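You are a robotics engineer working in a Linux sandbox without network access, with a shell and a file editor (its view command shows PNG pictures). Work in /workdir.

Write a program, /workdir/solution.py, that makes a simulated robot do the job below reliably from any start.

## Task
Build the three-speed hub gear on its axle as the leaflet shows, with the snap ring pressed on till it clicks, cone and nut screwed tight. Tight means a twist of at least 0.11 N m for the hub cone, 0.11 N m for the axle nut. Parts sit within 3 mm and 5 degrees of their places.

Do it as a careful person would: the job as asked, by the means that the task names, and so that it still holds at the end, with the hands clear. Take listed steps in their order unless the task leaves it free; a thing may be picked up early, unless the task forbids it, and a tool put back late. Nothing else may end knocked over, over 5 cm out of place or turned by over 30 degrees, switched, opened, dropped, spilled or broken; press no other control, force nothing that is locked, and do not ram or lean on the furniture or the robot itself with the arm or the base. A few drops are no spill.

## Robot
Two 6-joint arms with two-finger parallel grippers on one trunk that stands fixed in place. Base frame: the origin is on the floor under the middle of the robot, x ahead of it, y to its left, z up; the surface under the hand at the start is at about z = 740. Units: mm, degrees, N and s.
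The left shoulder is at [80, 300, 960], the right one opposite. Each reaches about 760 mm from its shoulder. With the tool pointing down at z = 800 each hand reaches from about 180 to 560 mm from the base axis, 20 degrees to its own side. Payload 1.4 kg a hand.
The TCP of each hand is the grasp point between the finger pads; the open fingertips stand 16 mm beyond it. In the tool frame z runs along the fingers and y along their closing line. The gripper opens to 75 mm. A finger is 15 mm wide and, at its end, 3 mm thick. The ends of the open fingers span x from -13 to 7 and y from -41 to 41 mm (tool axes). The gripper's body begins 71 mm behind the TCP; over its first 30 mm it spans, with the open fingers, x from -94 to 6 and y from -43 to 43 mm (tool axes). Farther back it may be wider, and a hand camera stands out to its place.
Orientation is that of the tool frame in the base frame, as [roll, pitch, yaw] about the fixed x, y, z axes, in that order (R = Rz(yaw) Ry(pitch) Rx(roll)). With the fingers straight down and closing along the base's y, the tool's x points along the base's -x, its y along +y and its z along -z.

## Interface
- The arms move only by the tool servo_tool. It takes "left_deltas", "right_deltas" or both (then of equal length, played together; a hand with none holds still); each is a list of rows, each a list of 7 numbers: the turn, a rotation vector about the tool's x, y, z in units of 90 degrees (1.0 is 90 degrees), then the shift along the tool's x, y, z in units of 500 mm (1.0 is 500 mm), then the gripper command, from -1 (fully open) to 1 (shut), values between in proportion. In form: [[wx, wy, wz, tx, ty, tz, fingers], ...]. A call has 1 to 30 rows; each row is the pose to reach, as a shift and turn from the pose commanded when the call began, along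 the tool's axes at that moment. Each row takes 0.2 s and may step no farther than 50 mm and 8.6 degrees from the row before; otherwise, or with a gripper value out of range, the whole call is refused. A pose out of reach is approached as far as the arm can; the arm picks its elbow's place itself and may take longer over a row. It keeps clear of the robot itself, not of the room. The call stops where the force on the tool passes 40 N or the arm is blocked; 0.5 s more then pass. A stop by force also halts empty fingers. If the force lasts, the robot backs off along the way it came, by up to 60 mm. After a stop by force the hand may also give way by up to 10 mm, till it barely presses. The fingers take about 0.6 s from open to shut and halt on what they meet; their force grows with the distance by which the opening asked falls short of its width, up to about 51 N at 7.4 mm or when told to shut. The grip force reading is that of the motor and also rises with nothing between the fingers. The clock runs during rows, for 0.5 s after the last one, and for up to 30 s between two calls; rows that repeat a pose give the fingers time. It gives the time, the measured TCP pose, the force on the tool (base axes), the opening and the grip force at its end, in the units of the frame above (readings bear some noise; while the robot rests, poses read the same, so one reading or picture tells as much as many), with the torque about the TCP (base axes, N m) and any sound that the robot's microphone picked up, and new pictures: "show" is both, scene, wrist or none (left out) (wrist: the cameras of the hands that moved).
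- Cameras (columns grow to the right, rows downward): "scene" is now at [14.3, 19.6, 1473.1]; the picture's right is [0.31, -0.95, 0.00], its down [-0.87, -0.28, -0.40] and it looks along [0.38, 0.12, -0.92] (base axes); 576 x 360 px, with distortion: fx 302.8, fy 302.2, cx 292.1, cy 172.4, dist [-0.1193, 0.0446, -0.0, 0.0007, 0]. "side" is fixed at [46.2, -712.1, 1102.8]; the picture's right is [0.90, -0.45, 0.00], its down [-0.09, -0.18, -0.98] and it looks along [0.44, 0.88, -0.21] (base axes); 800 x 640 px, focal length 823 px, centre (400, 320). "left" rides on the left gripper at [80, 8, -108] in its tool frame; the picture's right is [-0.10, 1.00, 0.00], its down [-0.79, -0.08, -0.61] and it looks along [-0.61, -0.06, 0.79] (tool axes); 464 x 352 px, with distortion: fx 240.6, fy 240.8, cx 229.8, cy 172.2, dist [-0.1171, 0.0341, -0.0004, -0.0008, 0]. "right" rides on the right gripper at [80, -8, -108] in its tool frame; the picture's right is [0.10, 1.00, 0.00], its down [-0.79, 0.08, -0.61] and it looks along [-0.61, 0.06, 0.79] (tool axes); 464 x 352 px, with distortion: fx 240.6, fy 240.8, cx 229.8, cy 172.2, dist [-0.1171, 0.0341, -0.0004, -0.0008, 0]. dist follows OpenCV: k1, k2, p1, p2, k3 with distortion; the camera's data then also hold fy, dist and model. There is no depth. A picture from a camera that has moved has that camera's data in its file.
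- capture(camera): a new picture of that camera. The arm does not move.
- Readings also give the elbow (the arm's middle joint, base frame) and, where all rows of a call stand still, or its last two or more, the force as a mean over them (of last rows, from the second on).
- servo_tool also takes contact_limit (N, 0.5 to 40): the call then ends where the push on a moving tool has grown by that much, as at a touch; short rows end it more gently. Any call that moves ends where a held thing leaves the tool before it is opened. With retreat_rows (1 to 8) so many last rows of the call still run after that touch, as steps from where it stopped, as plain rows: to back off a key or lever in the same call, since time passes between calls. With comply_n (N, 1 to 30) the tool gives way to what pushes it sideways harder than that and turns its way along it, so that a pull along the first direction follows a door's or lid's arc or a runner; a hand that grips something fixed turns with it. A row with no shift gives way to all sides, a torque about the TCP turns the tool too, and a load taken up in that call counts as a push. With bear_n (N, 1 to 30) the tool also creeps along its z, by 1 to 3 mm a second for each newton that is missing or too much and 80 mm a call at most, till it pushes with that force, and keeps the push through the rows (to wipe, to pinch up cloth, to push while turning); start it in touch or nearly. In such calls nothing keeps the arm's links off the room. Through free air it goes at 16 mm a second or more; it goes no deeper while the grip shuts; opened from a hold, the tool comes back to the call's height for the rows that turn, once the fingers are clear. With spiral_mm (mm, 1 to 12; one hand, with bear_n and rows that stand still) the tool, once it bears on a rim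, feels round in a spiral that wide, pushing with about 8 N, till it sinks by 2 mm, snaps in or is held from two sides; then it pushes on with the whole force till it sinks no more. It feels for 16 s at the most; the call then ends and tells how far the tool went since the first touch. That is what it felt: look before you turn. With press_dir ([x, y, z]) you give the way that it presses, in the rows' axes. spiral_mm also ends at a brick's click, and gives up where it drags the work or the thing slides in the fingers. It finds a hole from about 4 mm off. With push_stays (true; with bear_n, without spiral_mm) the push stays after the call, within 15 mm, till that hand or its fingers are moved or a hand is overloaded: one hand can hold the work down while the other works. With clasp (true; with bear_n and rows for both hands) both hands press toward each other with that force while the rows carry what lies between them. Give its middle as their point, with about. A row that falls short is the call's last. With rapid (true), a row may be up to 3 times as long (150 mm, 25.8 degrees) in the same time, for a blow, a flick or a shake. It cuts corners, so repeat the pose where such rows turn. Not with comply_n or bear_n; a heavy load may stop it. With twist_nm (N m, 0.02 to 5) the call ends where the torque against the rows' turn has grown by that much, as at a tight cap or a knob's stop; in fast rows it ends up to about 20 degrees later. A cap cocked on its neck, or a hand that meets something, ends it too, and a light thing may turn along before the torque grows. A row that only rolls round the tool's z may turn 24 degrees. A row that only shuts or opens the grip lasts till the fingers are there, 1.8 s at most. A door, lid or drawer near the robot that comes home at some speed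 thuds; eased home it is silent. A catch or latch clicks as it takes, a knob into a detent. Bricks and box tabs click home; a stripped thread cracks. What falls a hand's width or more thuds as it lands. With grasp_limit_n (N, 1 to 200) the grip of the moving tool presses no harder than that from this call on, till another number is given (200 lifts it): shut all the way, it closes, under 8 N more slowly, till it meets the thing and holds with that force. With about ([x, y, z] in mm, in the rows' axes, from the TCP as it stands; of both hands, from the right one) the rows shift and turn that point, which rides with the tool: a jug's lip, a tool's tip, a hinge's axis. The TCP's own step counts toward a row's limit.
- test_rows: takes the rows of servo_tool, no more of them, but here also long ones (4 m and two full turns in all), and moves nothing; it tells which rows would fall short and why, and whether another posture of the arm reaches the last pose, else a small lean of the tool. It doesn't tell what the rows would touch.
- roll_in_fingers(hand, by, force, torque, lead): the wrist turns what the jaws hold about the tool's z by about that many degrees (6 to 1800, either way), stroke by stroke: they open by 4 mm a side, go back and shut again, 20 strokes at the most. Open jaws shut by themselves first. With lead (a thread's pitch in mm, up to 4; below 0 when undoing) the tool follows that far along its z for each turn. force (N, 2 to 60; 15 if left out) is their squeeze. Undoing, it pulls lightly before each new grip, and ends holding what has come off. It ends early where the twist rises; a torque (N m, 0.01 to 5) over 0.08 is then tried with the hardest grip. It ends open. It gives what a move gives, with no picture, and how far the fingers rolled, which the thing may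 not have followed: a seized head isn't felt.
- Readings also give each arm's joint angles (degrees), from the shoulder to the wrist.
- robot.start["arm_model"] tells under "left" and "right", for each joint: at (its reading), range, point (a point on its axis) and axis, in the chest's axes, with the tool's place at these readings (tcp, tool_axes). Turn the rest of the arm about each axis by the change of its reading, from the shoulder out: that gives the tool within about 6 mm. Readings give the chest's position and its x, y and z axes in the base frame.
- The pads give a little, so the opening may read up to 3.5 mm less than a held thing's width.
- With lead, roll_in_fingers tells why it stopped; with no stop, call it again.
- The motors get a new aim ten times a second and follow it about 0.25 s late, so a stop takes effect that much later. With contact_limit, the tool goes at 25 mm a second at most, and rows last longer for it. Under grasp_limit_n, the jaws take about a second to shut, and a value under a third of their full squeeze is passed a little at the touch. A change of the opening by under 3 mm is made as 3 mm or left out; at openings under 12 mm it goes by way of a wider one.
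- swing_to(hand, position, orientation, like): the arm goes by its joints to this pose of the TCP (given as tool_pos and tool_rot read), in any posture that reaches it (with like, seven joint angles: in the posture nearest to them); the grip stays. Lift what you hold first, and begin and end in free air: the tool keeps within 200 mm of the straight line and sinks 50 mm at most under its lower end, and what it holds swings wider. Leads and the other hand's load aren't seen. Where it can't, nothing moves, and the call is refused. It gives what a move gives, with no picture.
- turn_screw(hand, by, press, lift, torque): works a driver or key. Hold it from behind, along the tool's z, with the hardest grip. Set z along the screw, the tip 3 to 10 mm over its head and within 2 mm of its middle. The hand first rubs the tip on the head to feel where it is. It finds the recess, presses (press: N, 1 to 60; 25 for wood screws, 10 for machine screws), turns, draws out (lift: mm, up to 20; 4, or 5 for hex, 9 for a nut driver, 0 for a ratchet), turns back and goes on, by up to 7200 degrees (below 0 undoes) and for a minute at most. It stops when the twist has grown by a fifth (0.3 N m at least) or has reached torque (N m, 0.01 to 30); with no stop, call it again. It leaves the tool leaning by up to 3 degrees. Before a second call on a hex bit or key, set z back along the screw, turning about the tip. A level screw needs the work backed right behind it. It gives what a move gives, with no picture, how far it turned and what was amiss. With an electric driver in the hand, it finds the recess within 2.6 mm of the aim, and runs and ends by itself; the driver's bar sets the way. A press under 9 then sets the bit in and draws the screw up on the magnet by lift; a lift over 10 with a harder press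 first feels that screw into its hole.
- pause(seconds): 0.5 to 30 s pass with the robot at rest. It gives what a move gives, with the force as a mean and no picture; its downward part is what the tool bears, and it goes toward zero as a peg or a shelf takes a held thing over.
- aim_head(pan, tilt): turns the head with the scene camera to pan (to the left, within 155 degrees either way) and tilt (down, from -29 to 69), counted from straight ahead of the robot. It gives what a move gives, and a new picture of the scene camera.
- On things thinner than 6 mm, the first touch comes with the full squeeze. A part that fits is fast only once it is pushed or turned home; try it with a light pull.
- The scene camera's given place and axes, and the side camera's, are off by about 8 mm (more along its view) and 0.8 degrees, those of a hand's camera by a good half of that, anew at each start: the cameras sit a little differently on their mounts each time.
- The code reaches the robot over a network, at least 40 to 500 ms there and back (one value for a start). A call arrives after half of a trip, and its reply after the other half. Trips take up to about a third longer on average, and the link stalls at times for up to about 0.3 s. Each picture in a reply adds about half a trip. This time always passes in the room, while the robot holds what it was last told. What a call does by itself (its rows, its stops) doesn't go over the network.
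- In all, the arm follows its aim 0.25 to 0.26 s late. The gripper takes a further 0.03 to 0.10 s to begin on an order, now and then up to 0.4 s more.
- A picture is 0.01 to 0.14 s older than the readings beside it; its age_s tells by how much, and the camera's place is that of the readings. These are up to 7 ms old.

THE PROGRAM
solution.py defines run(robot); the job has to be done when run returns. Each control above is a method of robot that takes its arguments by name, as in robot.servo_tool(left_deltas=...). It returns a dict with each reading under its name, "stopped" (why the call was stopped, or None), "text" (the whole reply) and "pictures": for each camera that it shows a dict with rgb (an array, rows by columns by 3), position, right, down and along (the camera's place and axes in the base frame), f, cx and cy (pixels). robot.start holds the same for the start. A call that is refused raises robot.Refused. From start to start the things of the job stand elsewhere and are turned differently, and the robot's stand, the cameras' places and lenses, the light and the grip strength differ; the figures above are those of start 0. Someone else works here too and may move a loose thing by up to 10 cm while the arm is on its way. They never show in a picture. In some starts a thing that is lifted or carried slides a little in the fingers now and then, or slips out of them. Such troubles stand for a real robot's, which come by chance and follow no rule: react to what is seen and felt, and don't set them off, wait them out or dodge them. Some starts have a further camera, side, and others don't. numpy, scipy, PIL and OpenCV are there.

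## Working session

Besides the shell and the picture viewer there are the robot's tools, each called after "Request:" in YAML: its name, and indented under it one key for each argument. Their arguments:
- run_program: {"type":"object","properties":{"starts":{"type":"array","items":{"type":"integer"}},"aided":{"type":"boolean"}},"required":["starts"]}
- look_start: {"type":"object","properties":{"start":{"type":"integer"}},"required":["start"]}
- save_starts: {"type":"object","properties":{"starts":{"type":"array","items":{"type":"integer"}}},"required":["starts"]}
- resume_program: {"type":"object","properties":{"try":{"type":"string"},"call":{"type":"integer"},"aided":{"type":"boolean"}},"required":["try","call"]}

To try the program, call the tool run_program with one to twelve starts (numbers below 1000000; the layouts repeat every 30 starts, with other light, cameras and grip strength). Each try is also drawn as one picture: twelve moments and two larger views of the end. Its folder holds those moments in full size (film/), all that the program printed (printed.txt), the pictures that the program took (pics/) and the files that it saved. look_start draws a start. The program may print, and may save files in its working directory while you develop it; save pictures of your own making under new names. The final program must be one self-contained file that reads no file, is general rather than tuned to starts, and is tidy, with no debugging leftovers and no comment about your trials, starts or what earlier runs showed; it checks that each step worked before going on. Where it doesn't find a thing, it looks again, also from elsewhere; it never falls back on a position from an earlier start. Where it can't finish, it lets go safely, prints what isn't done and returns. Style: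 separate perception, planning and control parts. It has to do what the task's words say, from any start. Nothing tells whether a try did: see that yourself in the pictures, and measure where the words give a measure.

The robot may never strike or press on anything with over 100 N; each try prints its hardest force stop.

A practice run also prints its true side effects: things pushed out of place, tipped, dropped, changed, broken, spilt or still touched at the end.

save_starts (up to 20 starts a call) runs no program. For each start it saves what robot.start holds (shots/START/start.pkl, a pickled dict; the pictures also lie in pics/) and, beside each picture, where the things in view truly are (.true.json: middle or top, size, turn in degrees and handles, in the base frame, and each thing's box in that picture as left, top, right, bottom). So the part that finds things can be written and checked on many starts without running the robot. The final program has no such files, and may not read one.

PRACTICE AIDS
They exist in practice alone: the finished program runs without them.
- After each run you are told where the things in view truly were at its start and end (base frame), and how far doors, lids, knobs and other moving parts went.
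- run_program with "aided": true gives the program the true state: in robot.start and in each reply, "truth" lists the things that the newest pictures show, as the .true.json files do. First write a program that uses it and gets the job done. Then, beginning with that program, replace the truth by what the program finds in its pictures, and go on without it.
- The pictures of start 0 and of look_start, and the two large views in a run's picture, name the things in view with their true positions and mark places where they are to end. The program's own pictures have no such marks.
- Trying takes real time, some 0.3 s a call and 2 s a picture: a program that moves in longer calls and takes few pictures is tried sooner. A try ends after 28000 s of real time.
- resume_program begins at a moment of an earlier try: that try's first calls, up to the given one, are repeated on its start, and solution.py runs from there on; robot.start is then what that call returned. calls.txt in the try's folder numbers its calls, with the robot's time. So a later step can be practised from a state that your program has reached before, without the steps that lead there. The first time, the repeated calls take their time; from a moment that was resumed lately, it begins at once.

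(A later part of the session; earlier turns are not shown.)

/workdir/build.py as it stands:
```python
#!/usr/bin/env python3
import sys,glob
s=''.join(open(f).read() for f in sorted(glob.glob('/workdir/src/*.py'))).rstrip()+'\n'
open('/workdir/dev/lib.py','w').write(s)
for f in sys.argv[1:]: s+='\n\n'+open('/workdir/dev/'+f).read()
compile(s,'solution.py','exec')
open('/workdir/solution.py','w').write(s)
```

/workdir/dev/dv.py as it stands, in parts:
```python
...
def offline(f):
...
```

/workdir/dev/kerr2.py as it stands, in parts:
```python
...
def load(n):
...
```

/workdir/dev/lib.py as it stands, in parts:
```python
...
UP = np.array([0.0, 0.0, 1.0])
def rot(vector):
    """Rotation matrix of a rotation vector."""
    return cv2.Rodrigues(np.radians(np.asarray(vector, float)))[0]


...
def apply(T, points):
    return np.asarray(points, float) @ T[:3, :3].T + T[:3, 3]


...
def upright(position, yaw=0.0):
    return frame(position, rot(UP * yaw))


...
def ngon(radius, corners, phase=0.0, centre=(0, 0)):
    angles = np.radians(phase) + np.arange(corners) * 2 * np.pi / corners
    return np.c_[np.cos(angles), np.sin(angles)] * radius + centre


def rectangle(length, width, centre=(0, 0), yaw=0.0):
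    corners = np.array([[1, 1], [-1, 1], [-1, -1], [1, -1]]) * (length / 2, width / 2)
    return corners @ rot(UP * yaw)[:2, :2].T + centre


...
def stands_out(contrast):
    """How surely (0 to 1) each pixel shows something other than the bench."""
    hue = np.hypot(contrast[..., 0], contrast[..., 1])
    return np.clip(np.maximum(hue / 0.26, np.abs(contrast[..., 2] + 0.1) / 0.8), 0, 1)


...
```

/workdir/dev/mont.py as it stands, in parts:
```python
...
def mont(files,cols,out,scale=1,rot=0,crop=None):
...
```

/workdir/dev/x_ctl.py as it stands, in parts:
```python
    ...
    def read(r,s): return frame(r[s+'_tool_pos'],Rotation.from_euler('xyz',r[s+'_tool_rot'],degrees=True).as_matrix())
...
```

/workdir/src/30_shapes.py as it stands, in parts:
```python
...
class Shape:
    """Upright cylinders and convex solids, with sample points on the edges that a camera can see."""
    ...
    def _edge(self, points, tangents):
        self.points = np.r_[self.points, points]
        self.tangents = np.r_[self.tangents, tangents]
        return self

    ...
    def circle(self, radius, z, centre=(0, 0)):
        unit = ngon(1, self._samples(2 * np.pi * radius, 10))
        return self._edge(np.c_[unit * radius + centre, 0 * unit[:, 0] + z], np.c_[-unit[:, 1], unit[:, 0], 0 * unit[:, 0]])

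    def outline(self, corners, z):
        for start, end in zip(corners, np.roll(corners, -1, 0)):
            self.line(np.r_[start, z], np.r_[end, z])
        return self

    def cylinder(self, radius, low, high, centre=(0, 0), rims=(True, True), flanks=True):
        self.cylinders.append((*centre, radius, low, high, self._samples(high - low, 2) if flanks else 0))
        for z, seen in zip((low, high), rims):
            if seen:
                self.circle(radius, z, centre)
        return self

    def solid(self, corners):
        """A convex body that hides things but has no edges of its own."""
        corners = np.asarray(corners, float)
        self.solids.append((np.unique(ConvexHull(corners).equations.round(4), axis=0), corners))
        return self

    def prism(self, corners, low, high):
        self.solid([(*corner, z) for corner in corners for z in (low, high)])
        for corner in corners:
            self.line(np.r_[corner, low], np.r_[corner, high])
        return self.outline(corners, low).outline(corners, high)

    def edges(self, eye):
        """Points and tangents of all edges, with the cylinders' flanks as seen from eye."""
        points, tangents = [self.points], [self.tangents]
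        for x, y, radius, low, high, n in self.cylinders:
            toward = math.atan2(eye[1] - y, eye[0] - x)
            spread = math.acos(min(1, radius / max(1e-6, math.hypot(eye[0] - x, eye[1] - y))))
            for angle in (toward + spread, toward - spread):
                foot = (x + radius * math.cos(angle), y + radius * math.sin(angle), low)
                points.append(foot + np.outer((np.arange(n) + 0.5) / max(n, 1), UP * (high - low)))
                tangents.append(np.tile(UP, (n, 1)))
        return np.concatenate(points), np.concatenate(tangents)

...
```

```bash
cd /workdir; cat src/47_finding.py src/60_arm.py dev/x_sweep.py dev/t1.py dev/dv.py dev/dims.py dev/mont.py
```

```text
# ---------------------------------------------------------------------------
# Perception: finding things on the bench
# ---------------------------------------------------------------------------

def patches(view, mask, z, least=6):
    """Middle, length, width and heading of each patch of a mask, laid on the level z."""
    for pixels in blobs(mask & view.clear, least):
        hull = cv2.convexHull(pixels.astype(np.int32))[:, 0]
        middle, (length, width), yaw = cv2.minAreaRect(view.on_level(hull, z)[:, :2].astype(np.float32))
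        yield (np.r_[middle, TABLE], length, width, yaw) if length > width else (np.r_[middle, TABLE], width, length, yaw + 90)


def sight(view, shape, pose, doubt, others=()):
    """Fits a large shape to one view whose camera may be off by doubt millimetres at the shape."""
    distance = norm(pose[:3, 3] - view.pose[:3, 3])
    if doubt > 2:
        pose = slid(view, pose, match(view, shape, pose, doubt * view.focal[0] / distance, others)[0])
    view.slack = 0.01
    reaches = (6, 5, 4, 3, 2, 2) if doubt > 2 else (3, 2, 2)
    return fit(shape, pose, spread(doubt, doubt / 4), [view], others, reaches)


def is_steel_blue(contrast):
    return (contrast[..., 1] > 0.13) & (contrast[..., 1] > contrast[..., 0] + 0.03) & (contrast[..., 2] < -0.15)


def is_wood(contrast):
    return (contrast[..., 0] > 0.42) & (contrast[..., 1] < 0.1)


def landmark_candidates(views, shape, colour, size, turns):
    """Fits of a shape, with their views, to the patches that have its colour and about its size; the best first."""
    found = []
    for view in views:
        for middle, length, width, yaw in patches(view, colour(view.contrast), TABLE + 7, 300):
            if 0.75 < length / size[0] < 1.5 and 0.7 < width / size[1] < 1.8:
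                guesses = [upright(middle, yaw + 90 + turn) for turn in turns]
                guess = max(guesses, key=lambda pose: match(view, shape, pose, 12, step=3)[1])
                found.append((sight(view, shape, guess, 12), view))
    return sorted(found, key=lambda pair: -pair[0].score * min(1, pair[0].samples / 150))


# ---------------------------------------------------------------------------
# Control: one arm
# ---------------------------------------------------------------------------

class Setback(Exception):
    """A step did not go as planned; it may be tried again."""


def camera_pose(picture):
    axes = np.array([picture["right"], picture["down"], picture["along"]], float).T
    return frame(picture["position"], Rotation.from_matrix(axes).as_matrix())


class Arm:
    """Moves one hand to true poses, making up for the friction and the softness of its joints."""

    FRICTION = np.array([0.1, 0.3, 0.25, 0.6, 0.55, 0.6])
    STIFFNESS = np.radians([250, 250, 300, 10, 10, 10])
    WIDE = 75.0

    def __init__(self, robot, side):
        self.robot, self.side = robot, side
        self.sign = 1 if side == "left" else -1
        self.chain = Chain(robot.start["arm_model"][side], np.array(robot.start["chest position"]))
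        self.reply = robot.start
        self.commanded = self.reading
        self.body = Body(self.chain, inv(self.reading) @ camera_pose(robot.start["pictures"][side]))
        self.aim, self.lead, self.trim = self.chain.joints(self.reading), np.zeros(6), np.zeros(6)
        self.asked_opening = self.WIDE
        self.other = None

    @property
    def reading(self):
        R = Rotation.from_euler("xyz", self.reply[self.side + "_tool_rot"], degrees=True).as_matrix()
        return frame(self.reply[self.side + "_tool_pos"], R)

    @property
    def posture(self):
        joints = self.chain.joints(self.reading)
        return Posture(joints, self.chain.joints(self.commanded) - joints)

    @property
    def tool(self):
        return self.body.tool(self.posture)

    @property
    def opening(self):
        return self.reply[self.side + "_opening"]

    def _take(self, reply):
        self.reply = self.other.reply = reply
        return reply

    def look(self):
        self._take(self.robot.pause(seconds=0.5))
        picture = self.robot.capture(camera=self.side)["pictures"][self.side]
        view = View(picture, self.body.camera(self.posture),
                    [(hand_shape(round(self.opening), False), self.tool),
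                     (hand_shape(round(self.other.opening)), self.other.tool)])
        view.body, view.posture, view.picture = self.body, self.posture, picture
        return view

    def reset(self, joints):
        """Swings to the joint readings through free air, which also makes the commanded pose known."""
        goal = self.chain.tool(joints)
        angles = Rotation.from_matrix(goal[:3, :3]).as_euler("xyz", degrees=True)
        self._take(self.robot.swing_to(hand=self.side, position=goal[:3, 3].tolist(), orientation=angles.tolist()))
        self.commanded, self.aim, self.lead, self.trim = goal, joints, np.zeros(6), np.zeros(6)

    def _send(self, commands, **options):
        """Plays joint commands as rows."""
        poses = [self.commanded]
        for goal in map(self.chain.tool, commands):
            step = untwist(inv(poses[-1]) @ goal)
            n, start = math.ceil(max(norm(step[:3]) / 45, norm(step[3:]) / 8, 1)), poses[-1]
            poses += [between(start, goal, (k + 1) / n) for k in range(n)]
        fingers = 1 - 2 * self.asked_opening / self.WIDE
        for first in range(1, len(poses), 30):
            chunk = poses[first:first + 30]
            steps = [untwist(inv(self.commanded) @ pose) for pose in chunk]
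            rows = [[*(step[3:] / 90).tolist(), *(step[:3] / 500).tolist(), fingers] for step in steps]
            reply = self._take(self.robot.servo_tool(**{self.side + "_deltas": rows}, show="none", **options))
            self.commanded = chunk[-1]
            if reply["stopped"]:
                self.commanded = self.reading
                self.aim, self.lead, self.trim = self.chain.joints(self.reading), np.zeros(6), np.zeros(6)
                raise Setback(f"the {self.side} arm stopped: {reply['stopped']}")

    def follow(self, path, push=0.0, **options):
        """Runs through joint readings, one a row, and pushes down with so many newtons on the way."""
        commands = []
        for joints, force in zip(path, np.broadcast_to(push, len(path))):
            step = joints + self.trim - self.aim
            self.lead = np.clip(self.lead + 6 * step, -self.FRICTION, self.FRICTION)
            self.aim = joints + self.trim
            commands.append(self.aim + self.lead + self.chain.torques(joints, -force * UP) / self.STIFFNESS)
        self._send(commands, **options)

    def swing(self, joints):
        """Moves by the joints, easing in and out."""
        start, self.trim = self.aim, np.zeros(6)
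        n = math.ceil(np.abs(joints - start).max() / 4.5) + 2
        self.follow([start + (joints - start) * part for part in eased(n)])

    def glide(self, goal, speed=60.0):
        """Moves the tool along a straight line, at so many millimetres a second."""
        start, lag = self.body.tool(Posture(self.aim - self.trim, self.lead)), self.lead
        step = untwist(inv(start) @ goal)
        n = math.ceil(max(norm(step[:3]) / (0.2 * speed), norm(step[3:]) / 4)) + 1
        self.follow([self.body.joints(between(start, goal, part), lag) for part in eased(n)])

    def grip(self, opening, **options):
        self.asked_opening = float(np.clip(opening, 0, self.WIDE))
        self._send([self.chain.joints(self.commanded)] * 3, **options)


def eased(n):
    parts = np.arange(1, n + 1) / n
    return parts - 0.7 * np.sin(2 * np.pi * parts) / (2 * np.pi)


import pickle
np.set_printoptions(precision=2,suppress=True,linewidth=200)
def run(robot):
    arms=[Arm(robot,s) for s in('left','right')];arms[0].other,arms[1].other=arms[::-1];LOG=[]
    def at(a,sw,r,z,p):
        az=-a.sign*sw;return a.chain.joints(leaning(np.r_[a.chain.base[:2]+direction(az)[:2]*r,z],az,p))
    for a in arms:a.reset(at(a,-15,340,960,0))
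    for a in arms:
        for r,z,p,sws in((250,940,-8,(-40,0,35,70)),(390,930,2,(60,30,0,-30)),(480,920,18,(-20,5,25,45))):
            for sw in sws:
                q=at(a,sw,r,z,p);a.swing(q);v=a.look();LOG.append(('sweep',a.side,tuple(v.posture),a.reply,v.picture))
                assert a.chain.margin(q)>2
        a.swing(at(a,-25,340,960,0))
    a.swing(at(a,-25,260,960,-25));print({k:v for k,v in a.reply.items() if 'left_' not in k and 'right_' not in k and k!='text'},a.reply['text'][:200])
    pickle.dump((robot.start,LOG),open('log.pkl','wb'))
from dv import *
import time
st,B,mk=offline('../runs/013_start0/log.pkl');V=mk();t=time.time()
C=landmark_candidates(V,FIXTURE,is_steel_blue,(96,64),range(0,180,10));print(time.time()-t)
for f,v in C:print(V.index(v),round(f.score,2),round(f.samples),untwist(f.pose))
cal=Calibration(list(B.values()));f,v=C[0];cal.add(v.body,v.posture,'fix',v.pose,f);cal.solve()
done={V.index(v)}
for doubt in(30,30,10,3):
  for i,v in enumerate(V):
    if i in done:continue
    v.pose=v.body.camera(v.posture);v.blockers=[(v.blockers[0][0],v.body.tool(v.posture))]
    f=sight(v,FIXTURE,cal.places['fix'],doubt)
    if f.score>.5 and f.samples>80:print(doubt,i,round(f.score,2),round(f.samples),untwist(inv(cal.places['fix'])@f.pose));cal.add(v.body,v.posture,'fix',v.pose,f);cal.solve();done.add(i)
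print(time.time()-t,untwist(cal.places['fix']))
for b in B.values():print(b.errors)
for s in cal.sightings:print(untwist(inv(cal.places['fix'])@s.body.camera(s.posture)@s.seen))
V=mk();T=upright((430,-130,740),2);ims=[]
X,Y=np.meshgrid(np.arange(100,-100,-.4),np.arange(160,-160,-.4),indexing='ij')
for i,z in((11,10),(17,10),(11,22),(17,22)):
    P=apply(T,np.c_[X.ravel(),Y.ravel(),0*X.ravel()+z]);m=sample(V[i].rgb,V[i].project(P).reshape(*X.shape,2)).copy()
    for k in range(0,800,50):m[:,k]=255;m[min(k,499)]=255
    ims.append(m)
mont(ims,2,'../pics/a.png')
from lib import *
import pickle,glob,sys,json
from mont import mont
from scipy.spatial import cKDTree
np.set_printoptions(precision=2,suppress=True,linewidth=200)
def campose(p):
    u,_,v=np.linalg.svd(np.array([p['right'],p['down'],p['along']],float).T);return frame(p['position'],u@v)
def toolpose(r,s): return frame(r[s+'_tool_pos'],Rotation.from_euler('xyz',r[s+'_tool_rot'],degrees=True).as_matrix())
def draw(view,items,scale=3,about=None,size=(300,300),flip=True,gamma=.75):
    m=cv2.resize((255*(view.rgb/255.)**gamma).astype(np.uint8),None,fx=scale,fy=scale,interpolation=cv2.INTER_CUBIC)
    C=[(255,0,0),(255,0,255),(0,0,255),(0,160,255)]
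    for i,(s,T) in enumerate(items):
        uv=view.edges(s,T,[o for j,o in enumerate(items) if j!=i])[1]
        for u in uv:cv2.circle(m,tuple((((u+.5)*scale-.5)*16).astype(int)),10,C[i%4],-1,cv2.LINE_AA,4)
    if about is not None:m=cv2.getRectSubPix(m,size,tuple(np.clip(view.project(about)[0],0,[463,351])*scale))
    return m[::-1,::-1].copy() if flip else m
class Frozen:
    def __init__(s):s.c=[];s.i=None
    def __enter__(s):
        s.old=Shape._samples
        def f(sh,L,m):
            if s.i is None:s.c.append(s.old(sh,L,m));return s.c[-1]
            s.i+=1;return s.c[s.i-1]
        Shape._samples=f;return s
    def __exit__(s,*a):Shape._samples=s.old
def dimfit(build,D,obs,cov,fixed=(),iters=5,reach=2,dsig=1.5,quiet=False):
    """obs: list of [views,pose]"""
    D=dict(D);keys=[k for k in D if k not in fixed];obs=[list(o) for o in obs];ns=lambda d:type('d',(),d)
    for it in range(iters):
        with Frozen() as F:
            sh=build(ns(D));alt=[]
            for k in keys:F.i=0;alt.append(build(ns({**D,k:D[k]+.02})))
        A=np.eye(len(keys))/dsig**2;b=np.zeros(len(keys));rs=[];sc=[]
        for o in obs:
            for v in o[0]:v.slack=.01
            f=fit(sh,o[1],cov,o[0],(),(reach+1,reach));T=o[1]=f.pose;sc.append(f.score);R=[]
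            for v in o[0]:
                P,uv,n,w=v.edges(sh,T)
                if len(P)==0:continue
                off,g=v.seek(uv,n,reach);eye=(inv(T)@v.pose)[:3,3];allp=sh.edges(eye)[0]
                idx=cKDTree(allp).query(P)[1]
                K=np.array([((v.project(apply(T,a.edges(eye)[0][idx]))-uv)*n).sum(1)/.02 for a in alt]).T
                R.append(np.c_[-off,w*g/(1+(off/(reach/2.5))**2)**2,v.gradients(T,P,n),K])
            if not R:continue
            R=np.concatenate(R);r,w,J,K=R[:,0],R[:,1],R[:,2:8],R[:,8:]
            Hi=np.linalg.inv(J.T@(J*w[:,None])+np.linalg.inv(cov));B=K.T@(J*w[:,None])
            A+=K.T@(K*w[:,None])-B@Hi@B.T;b+=K.T@(w*r)-B@Hi@(J.T@(w*r));rs.append(np.sqrt((w*r*r).sum()/(w.sum()+1e-9)))
        for k,x in zip(keys,-np.linalg.solve(A,b)):D[k]+=x
    if not quiet:print('rms',np.mean(rs).round(2),'score',np.mean(sc).round(2),'dict('+','.join(f'{k}={v:.2f}' for k,v in D.items())+')')
    return D,obs,build(ns(D))
def offline(f):
    st,L=pickle.load(open(f,'rb'));B={}
    for s in('left','right'):
        B[s]=Body(Chain(st['arm_model'][s],np.array(st['chest position'])),inv(toolpose(st,s))@campose(st['pictures'][s]));m=B[s].mount
        sc=B[s].find_mount([l[4] for l in L if l[1]==s and l[0]=='sweep'][:12:2],75);print(s,'mount',round(sc,2),untwist(inv(m)@B[s].mount))
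    def mk():
        V=[]
        for tag,s,po,r,pic in L:
            po=Posture(*po);v=View(pic,B[s].camera(po),[(hand_shape(round(r[s+'_opening']),False),B[s].tool(po))]);v.body,v.posture,v.tag=B[s],po,tag;V.append(v)
        return V
    return st,B,mk
from dv import *
def cage(g):
    s=Shape().cylinder(g.R,0,g.f).cylinder(g.r,g.f,g.H).circle(g.b,g.H)
    for c in ngon(g.p,3):s.circle(g.h,g.H,c)
    return s
def plate(g):
    s=Shape().cylinder(g.R,0,g.H).circle(g.b,g.H)
    for c in ngon(g.p,3):s.circle(g.h,g.H,c)
    return s
def tube(g): return Shape(1).cylinder(g.R,0,g.H).circle(g.b,g.H)
def clutch(g):
    s=Shape(1).cylinder(g.r,0,g.H).circle(g.b,g.H)
    for yaw in(0,90):s.prism(rectangle(2*g.R,g.w,yaw=yaw),0,g.d)
    return s
def gear(g):
    s=Shape().cylinder(g.R,0,g.f).cylinder(g.r,g.f,g.H).circle(g.b,g.H)
    for c in ngon(g.p,2):s.outline(rectangle(g.w,g.l,c),g.H)
    return s
def driver(g): return Shape().cylinder(g.a,0,g.f0).cylinder(g.R,g.f0,g.f1).cylinder(g.r,g.f1,g.H).circle(g.c,g.H)
def nut(g): return Shape(1).prism(ngon(g.R,6),0,g.H).circle(g.b,g.H)
def pawl(g): return Shape(1).prism(rectangle(g.w,g.l),0,g.H)
def pin(g): return Shape(1).cylinder(g.R,0,g.f,rims=(0,0)).circle(g.r,g.H)
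def teeth(g):
    P=[]
    for k in range(14):
        P+=[rot(UP*(360/14*k+g.ph))[:2,:2]@p for p in((g.r,-g.w0),(g.R,-g.w1),(g.R,g.w1),(g.r,g.w0))]
    return np.array(P)
def sprocket(g):
    s=Shape(1.2).cylinder(g.r-.5,0,g.H,rims=(0,0),flanks=False).outline(teeth(g),g.H).circle(g.b,g.H)
    return s
K=dict(cage=(cage,dict(R=28,f=4,r=24,H=18,b=9.3,p=15.7,h=2.9),0,120,('R','H')),
 plate=(plate,dict(R=22,H=5,b=5.4,p=15.7,h=2.9),20,120,('R','H')),
 pinion=(tube,dict(R=7.3,H=10,b=2.8),0,0,('H',)),
 clutch=(clutch,dict(r=8,H=19,b=5.3,R=12,w=5,d=4),0,90,('H',)),
 gear=(gear,dict(R=28,f=36,r=24,H=40,b=11,p=17,w=6,l=13),0,180,('R','H')),
 ballring=(tube,dict(R=29,H=20,b=16),0,0,('R','H')),
 driver=(driver,dict(a=15,f0=10,R=21.5,f1=13,r=17,H=28,c=13),0,0,('R','H')),
 cone=(tube,dict(R=11,H=13,b=4.7),0,0,()),
 nut=(nut,dict(R=9.5,H=9,b=4.7),0,60,()),
 race=(tube,dict(R=12,H=4,b=5.4),20,0,('H',)),
 snap=(tube,dict(R=22,H=4,b=17.5),20,0,('H',)),
 sprocket=(sprocket,dict(R=28.6,r=23,w0=3,w1=1.6,H=5,b=17.5,ph=0),20,360/14,('R','H','ph')))
if __name__=='__main__':
  ims=[]
  for k,(b,D,z,per,fixed) in K.items():
    obs=[];sh=b(type('d',(),D))
    for f in sorted(glob.glob(f'../runs/005_start4/v_{k}_*.pkl')):
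        P,pic,j=pickle.load(open(f,'rb'));v=View(pic,campose(pic));best=None
        for yaw in (np.arange(0,per,min(10,per/4)) if per else [0]):
            T=upright((P[0],P[1],740+z),yaw);s,m=match(v,sh,T,36);T=slid(v,T,s)
            if best is None or m>best[0]:best=(m,T)
        F=fit(sh,best[1],spread(8,(3,3,10)),[v],(),(6,5,4,3,3,2))
        obs.append([[v],F.pose])
    print(k,end=' ');D,obs,sh=dimfit(b,D,obs,spread((8,8,.3 if len(fixed)<2 else 8),(2,2,5)),fixed,8,2.5)
    for o in obs:ims.append(draw(o[0][0],[(sh,o[1])],3,apply(o[1],[0,0,D['H']/2]),(280,280)))
  mont(ims,6,'../pics/a.png')
import sys
from PIL import Image
def mont(files,cols,out,scale=1,rot=0,crop=None):
    ims=[Image.open(f).convert('RGB') if isinstance(f,str) else Image.fromarray(f) for f in files]
    if crop: ims=[m.crop(crop) for m in ims]
    ims=[m.rotate(rot,expand=True) for m in ims]
    ims=[m.resize((int(m.width*scale),int(m.height*scale)),Image.LANCZOS) for m in ims]
    W=max(m.width for m in ims);H=max(m.height for m in ims)
    o=Image.new('RGB',(W*cols,H*((len(ims)+cols-1)//cols)))
    for i,m in enumerate(ims): o.paste(m,((i%cols)*W,(i//cols)*H))
    o.save(out)
```

View /workdir/start0/pics/000_scene.png

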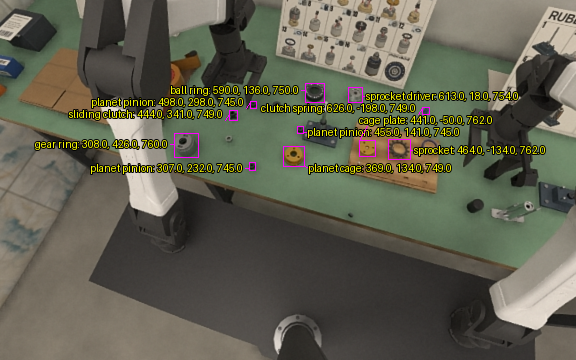

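```bash
cd /workdir; ls pics start0 start0/pics shots/0 shots/0/pics runs; cat dev/tray.py; python -c "
import json;print(json.dumps(json.load(open('shots/0/pics/000_scene.true.json')))[:2500])"
```

```text
pics:
a.png
m_scene.png
m_side.png

runs:
003_start0
004_start4
005_start4
006_start22
007_start22
008_start10
008_start22
008_start3
009_start26
010_start26
011_start0
011_start8
012_start0
013_start0

shots/0:
pics
start.pkl

shots/0/pics:
000_left.json
000_left.png
000_left.true.json
000_right.json
000_right.png
000_right.true.json
000_scene.json
000_scene.png
000_scene.true.json
000_side.json
000_side.png
000_side.true.json

start0:
pics

start0/pics:
000_left.json
000_left.png
000_right.json
000_right.png
000_scene.json
000_scene.png
000_side.json
000_side.png
from dv import *
D=dict(a=164.4,b=243,h=10,rx=-62,rw=28,rl=235,ry=2,rh=16,px=-62.2,py=96,pd=40,pr=2.5,pt=38,s1=-30.5,s2=-80,sw=6,sl=13,ax=-4.6,ay=81.3,aR=22,az=25,ab=5.3,ap=16,ah=2.9,aw=40,bx=16.6,by=-5,bz=25,bb=17.8,br=24,bR=29,w0=3,w1=1.6,bw=-80,cx=45.6,cy=-88,cR=21.8,cz=24.2,cb=18,dx=-16.4,dy=-86,dR=12,dz=24,db=5.3,z0=20)
N=int(sys.argv[1]) if len(sys.argv)>1 else 14
def teeth(g):
    return np.array([rot(UP*(360/N*k+g.bw))[:2,:2]@p for k in range(N) for p in((g.br,-g.w0),(g.bR,-g.w1),(g.bR,g.w1),(g.br,g.w0))])
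def tray(g):
    s=Shape(2).prism(rectangle(g.a,g.b),0,g.h).prism(rectangle(g.rw,g.rl,(g.rx,g.ry)),g.h,g.rh)
    for k in range(3):s.cylinder(g.pr,g.rh,g.pt-1,(g.px,g.py-k*g.pd),(0,0))
    for y in(g.s1,g.s2):s.outline(rectangle(g.sw,g.sl,(g.px,y)),g.rh)
    s.cylinder(g.aR,g.z0,g.az,(g.ax,g.ay)).circle(g.ab,g.az,(g.ax,g.ay))
    for c in ngon(g.ap,3,g.aw,(g.ax,g.ay)):s.circle(g.ah,g.az,c)
    s.outline(teeth(g)+(g.bx,g.by),g.bz).circle(g.bb,g.bz,(g.bx,g.by))
    s.cylinder(g.cR,g.z0,g.cz,(g.cx,g.cy)).circle(g.cb,g.cz,(g.cx,g.cy)).cylinder(g.dR,g.z0,g.dz,(g.dx,g.dy)).circle(g.db,g.dz,(g.dx,g.dy))
    return s
if __name__=='__main__':
    V=offline('../runs/013_start0/log.pkl')[2]()
    for n in(22,10,3):
        s,L=pickle.load(open(f'../runs/008_start{n}/log.pkl','rb'))
        for l in L:
            if l['tag']=='tray':V.append(View(l['r']['pictures'][l['side']],campose(l['r']['pictures'][l['side']]),[(hand_shape(75,False),toolpose(l['r'],l['side']))]));V[-1].n=n
    sh=tray(type('d',(),D));obs=[]
    P={0:(446,-131,2)}
    for n in(22,10,3):
        T={t['name']:t for t in json.load(open(f'../shots/{n}/pics/000_scene.true.json'))['things']}['cage plate'];y=T['yaw']+50
        P[n]=(*(T['centre'][:2]-rot(UP*y)[:2,:2]@(-4.6,81.3)),y)
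    for v in V:
        x,y,w=P[getattr(v,'n',0)];f=sight(v,sh,upright((x,y,740),w),30)
        if f.samples>300 and f.score>.2:obs.append([[v],f.pose])
    print(len(obs))
    for reach in(3,3):D,obs,sh=dimfit(tray,D,obs,spread(5,2),('pd','z0'),3,reach,quiet=True)
    obs=[o for o in obs if fit(sh,o[1],spread(1,.3),o[0]).score>.45];print(len(obs))
    D,obs,sh=dimfit(tray,D,obs,spread(5,2),('pd','z0'),4,2)
    pickle.dump((D,obs),open('tray.pkl','wb'))
    mont([draw(o[0][0],[(sh,o[1])],2)[-420:] for o in obs[-14::3]+obs[2:3]][:4],2,'../pics/a.png')
{"time_s": 0.0, "things": [{"name": "planet cage", "centre": [369.0, 134.0, 749.0], "size": [56.0, 56.0, 18.0], "yaw": -79.0, "tilt": 0, "foot_top_z": [740.0, 758.0], "box": [283, 146, 304, 166]}, {"name": "pinion pin", "centre": [384.0, -37.0, 764.0], "size": [5.0, 5.0, 28.0], "yaw": -88.0, "tilt": 0, "foot_top_z": [750.0, 778.0]}, {"name": "planet pinion", "centre": [455.0, 141.0, 745.0], "size": [15.0, 15.0, 10.0], "yaw": 22.0, "tilt": 0, "foot_top_z": [740.0, 750.0], "box": [297, 126, 303, 133]}, {"name": "pinion pin", "centre": [385.0, -77.0, 764.0], "size": [5.0, 5.0, 28.0], "yaw": -88.0, "tilt": 0, "foot_top_z": [750.0, 778.0]}, {"name": "planet pinion", "centre": [498.0, 298.0, 745.0], "size": [15.0, 15.0, 10.0], "yaw": 144.0, "tilt": 0, "foot_top_z": [740.0, 750.0], "box": [250, 101, 256, 108]}, {"name": "pinion pin", "centre": [387.0, -117.0, 764.0], "size": [5.0, 5.0, 28.0], "yaw": -88.0, "tilt": 0, "foot_top_z": [750.0, 778.0]}, {"name": "planet pinion", "centre": [307.0, 232.0, 745.0], "size": [15.0, 15.0, 10.0], "yaw": 96.0, "tilt": 0, "foot_top_z": [740.0, 750.0], "box": [249, 162, 255, 170]}, {"name": "cage plate", "centre": [441.0, -50.0, 762.0], "size": [44.0, 44.0, 5.0], "yaw": -48.0, "tilt": 0, "foot_top_z":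 [760.0, 765.0], "box": [359, 140, 375, 156]}, {"name": "sliding clutch", "centre": [444.0, 341.0, 749.0], "size": [24.0, 24.0, 19.0], "yaw": 67.0, "tilt": 0, "foot_top_z": [740.0, 759.0], "box": [229, 110, 237, 120]}, {"name": "gear ring", "centre": [308.0, 426.0, 760.0], "size": [56.0, 56.0, 40.0], "yaw": -89.0, "tilt": 0, "foot_top_z": [740.0, 780.0], "box": [174, 133, 198, 157]}, {"name": "clutch spring", "centre": [626.0, -198.0, 749.0], "size": [14.0, 14.0, 18.0], "yaw": -124.0, "tilt": 0, "foot_top_z": [740.0, 758.0], "box": [422, 107, 429, 114]}, {"name": "pawl", "centre": [251.0, -50.0, 747.0], "size": [12.0, 5.0, 14.0], "yaw": -121.0, "tilt": 0, "foot_top_z": [740.0, 754.0]}, {"name": "pawl", "centre": [488.0, 14.0, 742.0], "size": [12.0, 5.0, 14.0], "yaw": 155.0, "tilt": 90, "foot_top_z": [740.0, 745.0]}, {"name": "ball ring", "centre": [590.0, 136.0, 750.0], "size": [58.0, 58.0, 20.0], "yaw": -142.0, "tilt": 0, "foot_top_z": [740.0, 760.0], "box": [305, 83, 324, 102]}, {"name": "sprocket driver", "centre": [613.0, 18.0, 754.0], "size": [43.0, 43.0, 28.0], "yaw": 65.0, "tilt": 0, "foot_top_z": [740.0, 768.0], "box": [348, 87, 362, 102]}, {"name": "sprocket", "centre": [464.0, -134.0, 762.0], "size": [57.0, 58.0, 5.0], "yaw
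```

```bash
cd /workdir/dev; ls ../runs/005_start4/*.pkl | wc -l; ls ../runs/005_start4/ | head -60 | tr '\n' ' '; rm -f ../pics/a.png; python dims.py; python -c "
import pickle;D,o=pickle.load(open('tray.pkl','rb'));print({k:round(float(v),1) for k,v in D.items()})"
```

```text
27
calls.txt film film.png pics printed.txt solution.py v_ballring_42.pkl v_cage_-8.pkl v_cage_42.pkl v_clutch_-8.pkl v_clutch_42.pkl v_cone_-8.pkl v_cone_42.pkl v_driver_20.pkl v_gear_-8.pkl v_gear_42.pkl v_nut_42.pkl v_pawl_-8.pkl v_pawl_42.pkl v_pin_-8.pkl v_pin_42.pkl v_pinion_-8.pkl v_pinion_42.pkl v_plate_-8.pkl v_plate_42.pkl v_race_-8.pkl v_race_42.pkl v_slots_-8.pkl v_slots_42.pkl v_snap_-8.pkl v_snap_42.pkl v_sprocket_-8.pkl v_sprocket_42.pkl cage rms 0.21 score 0.89 dict(R=28.00,f=5.03,r=23.60,H=18.00,b=9.10,p=16.06,h=2.66)
plate rms 0.35 score 0.65 dict(R=22.00,H=5.00,b=5.31,p=16.13,h=2.97)
pinion rms 0.39 score 0.74 dict(R=7.38,H=10.00,b=2.15)
clutch rms 0.38 score 0.73 dict(r=7.96,H=19.00,b=5.03,R=12.06,w=6.19,d=3.72)
gear rms 0.22 score 0.91 dict(R=28.00,f=33.69,r=24.02,H=40.00,b=10.92,p=17.69,w=6.15,l=13.22)
ballring rms 0.5 score 0.53 dict(R=29.00,H=20.00,b=15.89)
driver rms 0.24 score 0.79 dict(a=14.28,f0=13.68,R=21.50,f1=13.68,r=17.64,H=28.00,c=12.70)
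cone rms 0.38 score 0.71 dict(R=11.26,H=12.37,b=4.38)
nut rms 0.27 score 0.78 dict(R=9.59,H=8.79,b=4.88)
race rms 0.43 score 0.63 dict(R=11.99,H=4.00,b=5.52)
snap rms 0.51 score 0.42 dict(R=21.95,H=4.00,b=17.82)
sprocket rms 0.51 score 0.26 dict(R=28.60,r=22.50,w0=3.01,w1=0.62,H=5.00,b=17.44,ph=0.00)
{'a': 164.0, 'b': 240.5, 'h': 8.7, 'rx': -62.1, 'rw': 27.8, 'rl': 230.7, 'ry': 0.1, 'rh': 14.5, 'px': -62.1, 'py': 95.0, 'pd': 40.0, 'pr': 2.5, 'pt': 38.0, 's1': -31.5, 's2': -80.1, 'sw': 6.0, 'sl': 13.3, 'ax': -4.9, 'ay': 80.2, 'aR': 22.0, 'az': 24.4, 'ab': 5.4, 'ap': 16.1, 'ah': 2.8, 'aw': 40.0, 'bx': 15.2, 'by': -5.2, 'bz': 24.2, 'bb': 18.0, 'br': 22.8, 'bR': 28.9, 'w0': 3.6, 'w1': 1.5, 'bw': -79.5, 'cx': 45.2, 'cy': -88.5, 'cR': 21.7, 'cz': 24.1, 'cb': 18.0, 'dx': -17.3, 'dy': -85.8, 'dR': 11.6, 'dz': 22.8, 'db': 5.7, 'z0': 20.0}
```

View /workdir/pics/a.png

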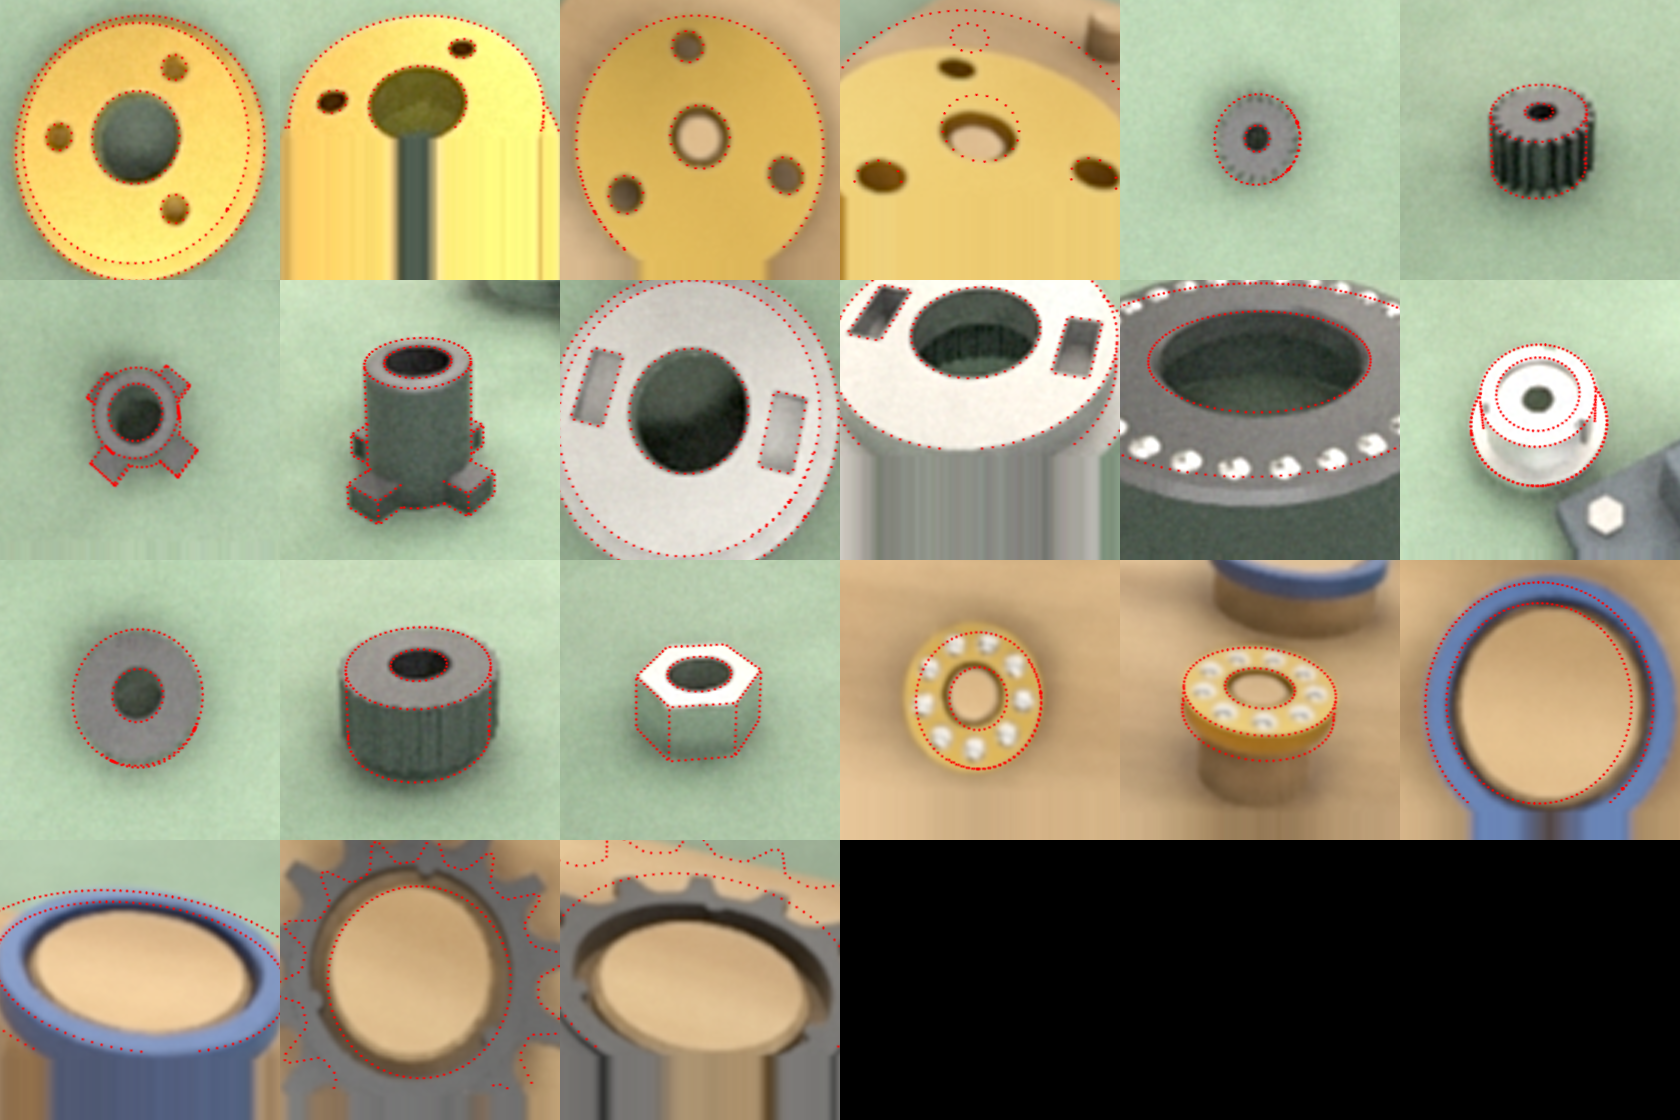

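```bash
cd /workdir; cat > src/34_parts.py <<'EOF'
def tube(radius, height, bore, spacing=1.0):
    return Shape(spacing).cylinder(radius, 0, height).circle(bore, height)


PIN_HOLES = ngon(16.05, 3)
PAWL_SLOTS = ngon(17.7, 2, 90)


def cage_shape():
    shape = Shape().cylinder(28, 0, 5).cylinder(23.6, 5, 18).circle(9.1, 18)
    for hole in PIN_HOLES:
        shape.circle(2.7, 18, hole)
    return shape


def plate_shape():
    shape = tube(22, 5, 5.35, 1.5)
    for hole in PIN_HOLES:
        shape.circle(2.8, 5, hole)
    return shape


def gear_ring_shape():
    shape = Shape().cylinder(28, 0, 33.8).cylinder(24, 33.8, 40).circle(10.9, 40)
    for slot in PAWL_SLOTS:
        shape.outline(rectangle(13.2, 6.1, slot), 40)
    return shape


def sprocket_shape():
    tooth = np.array([(22.9, -3.6), (29.2, -1.6), (29.2, 1.6), (22.9, 3.6)])
    teeth = np.concatenate([tooth @ rot(UP * (7 + k * 360 / 13))[:2, :2].T for k in range(13)])
    return Shape(1.2).cylinder(22.5, 0, 5, rims=(False, False), flanks=False).outline(teeth, 5).circle(18, 5)


def driver_shape():
    return Shape().cylinder(14.3, 0, 10).cylinder(21.5, 10, 14).cylinder(17.6, 14, 28).circle(12.7, 28)


class Kind:
    """A kind of part: its shape, the turn after which it looks the same (0 if round), and its colour."""

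    def __init__(self, name, shape, period, colour):
        self.name, self.shape, self.period, self.colour = name, shape, period, colour
        corners = np.concatenate(shape.hulls)
        self.height, self.radius = corners[:, 2].max(), np.hypot(*corners[:, :2].T).max()


BRASS, DARK, SILVER, BLUE = "brass", "dark", "silver", "blue"
CAGE = Kind("planet cage", cage_shape(), 120, BRASS)
PIN = Kind("pinion pin", Shape(1).cylinder(2.5, 0, 27.3, rims=(False, False)).circle(1.8, 28).circle(1.8, 0), 0, SILVER)
PINION = Kind("planet pinion", tube(7.4, 10, 2.5), 0, DARK)
PLATE = Kind("cage plate", plate_shape(), 120, BRASS)
CLUTCH = Kind("sliding clutch", tube(8, 19, 5.05).prism(rectangle(24, 6), 0, 4).prism(rectangle(6, 24), 0, 4), 90, DARK)
GEAR_RING = Kind("gear ring", gear_ring_shape(), 180, SILVER)
SPRING = Kind("clutch spring", tube(7, 18, 5.2), 0, BLUE)
PAWL = Kind("pawl", Shape(1).prism(rectangle(12, 5), 0, 14), 180, DARK)
BALL_RING = Kind("ball ring", tube(29, 20, 16, 1.5), 0, DARK)
DRIVER = Kind("sprocket driver", driver_shape(), 0, SILVER)
SPROCKET = Kind("sprocket", sprocket_shape(), 360 / 13, DARK)
SNAP_RING = Kind("snap ring", tube(21.8, 4, 18, 1.5), 0, BLUE)
RACE = Kind("ball race", tube(11.8, 3.5, 5.6), 0, BRASS)
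CONE = Kind("hub cone", tube(11.25, 12.4, 4.5), 0, DARK)
NUT = Kind("axle nut", Shape(1).prism(ngon(9.6, 6), 0, 8.8).circle(4.8, 8.8), 60, SILVER)

LOOSE = {CAGE: 1, PINION: 3, CLUTCH: 1, GEAR_RING: 1, SPRING: 1, PAWL: 2, BALL_RING: 1, DRIVER: 1, CONE: 1, NUT: 1}
ON_TRAY = [(PIN, upright((-62, 95, 10))), (PIN, upright((-62, 55, 10))), (PIN, upright((-62, 15, 10))),
           (PLATE, upright((-5, 80.2, 20), 40)), (SPROCKET, upright((15.2, -5.2, 20), 10)),
           (SNAP_RING, upright((45.2, -88.5, 20))), (RACE, upright((-17.3, -85.8, 20)))]
TRAY = Shape(2.5).prism(rectangle(164, 240.4), 0, 10).prism(rectangle(28, 230.6, (-62, 0)), 10, 16)


def loaded_tray():
    """The tray with the parts that it holds at first."""
    shape = Shape(2.5).join(TRAY, np.eye(4))
    for kind, pose in ON_TRAY:
        shape.join(kind.shape, pose)
    return shape


EOF
python - <<'EOF'
import re
p='/workdir/src/30_shapes.py';s=open(p).read()
s=s.replace('''    def edges(self, eye):''','''    def join(self, other, pose):
        """Adds another shape that stands upright at the pose."""
        for x, y, radius, low, high, n in other.cylinders:
            self.cylinders.append((*apply(pose, (x, y, 0))[:2], radius, low + pose[2, 3], high + pose[2, 3], n // 2))
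        for _, corners in other.solids:
            self.solid(apply(pose, corners))
        some = slice(None, None, round(self.spacing / other.spacing))
        return self._edge(apply(pose, other.points[some]), other.tangents[some] @ pose[:3, :3].T)

    def edges(self, eye):''')
open(p,'w').write(s)
EOF
./build.py; cat > dev/t2.py <<'EOF'
from dv import *
import time
st,B,mk=offline('../runs/013_start0/log.pkl');V=mk()
ims=[]
for i in(2,5,6,9,10,11,15,17,18,21,22,23):
    v=V[i];c=v.contrast;m=v.rgb.copy();s=(stands_out(c)*255).astype(np.uint8)
    w=np.dstack([s,s,s]);w[(c[...,0]>.25)&(c[...,1]<.05)&(c[...,1]>-.4)]=(255,120,0)
    ims+=[m[::-1,::-1],w[::-1,::-1]]
mont(ims,4,'../pics/a.png',.85)
EOF
cd dev; rm -f ../pics/a.png; python t2.py
```

```text
left mount 0.7 [-5.39 -7.63  2.73 -0.3  -0.05  0.06]
right mount 0.71 [ 1.07 -3.87  2.13  0.07  0.17 -0.77]
```

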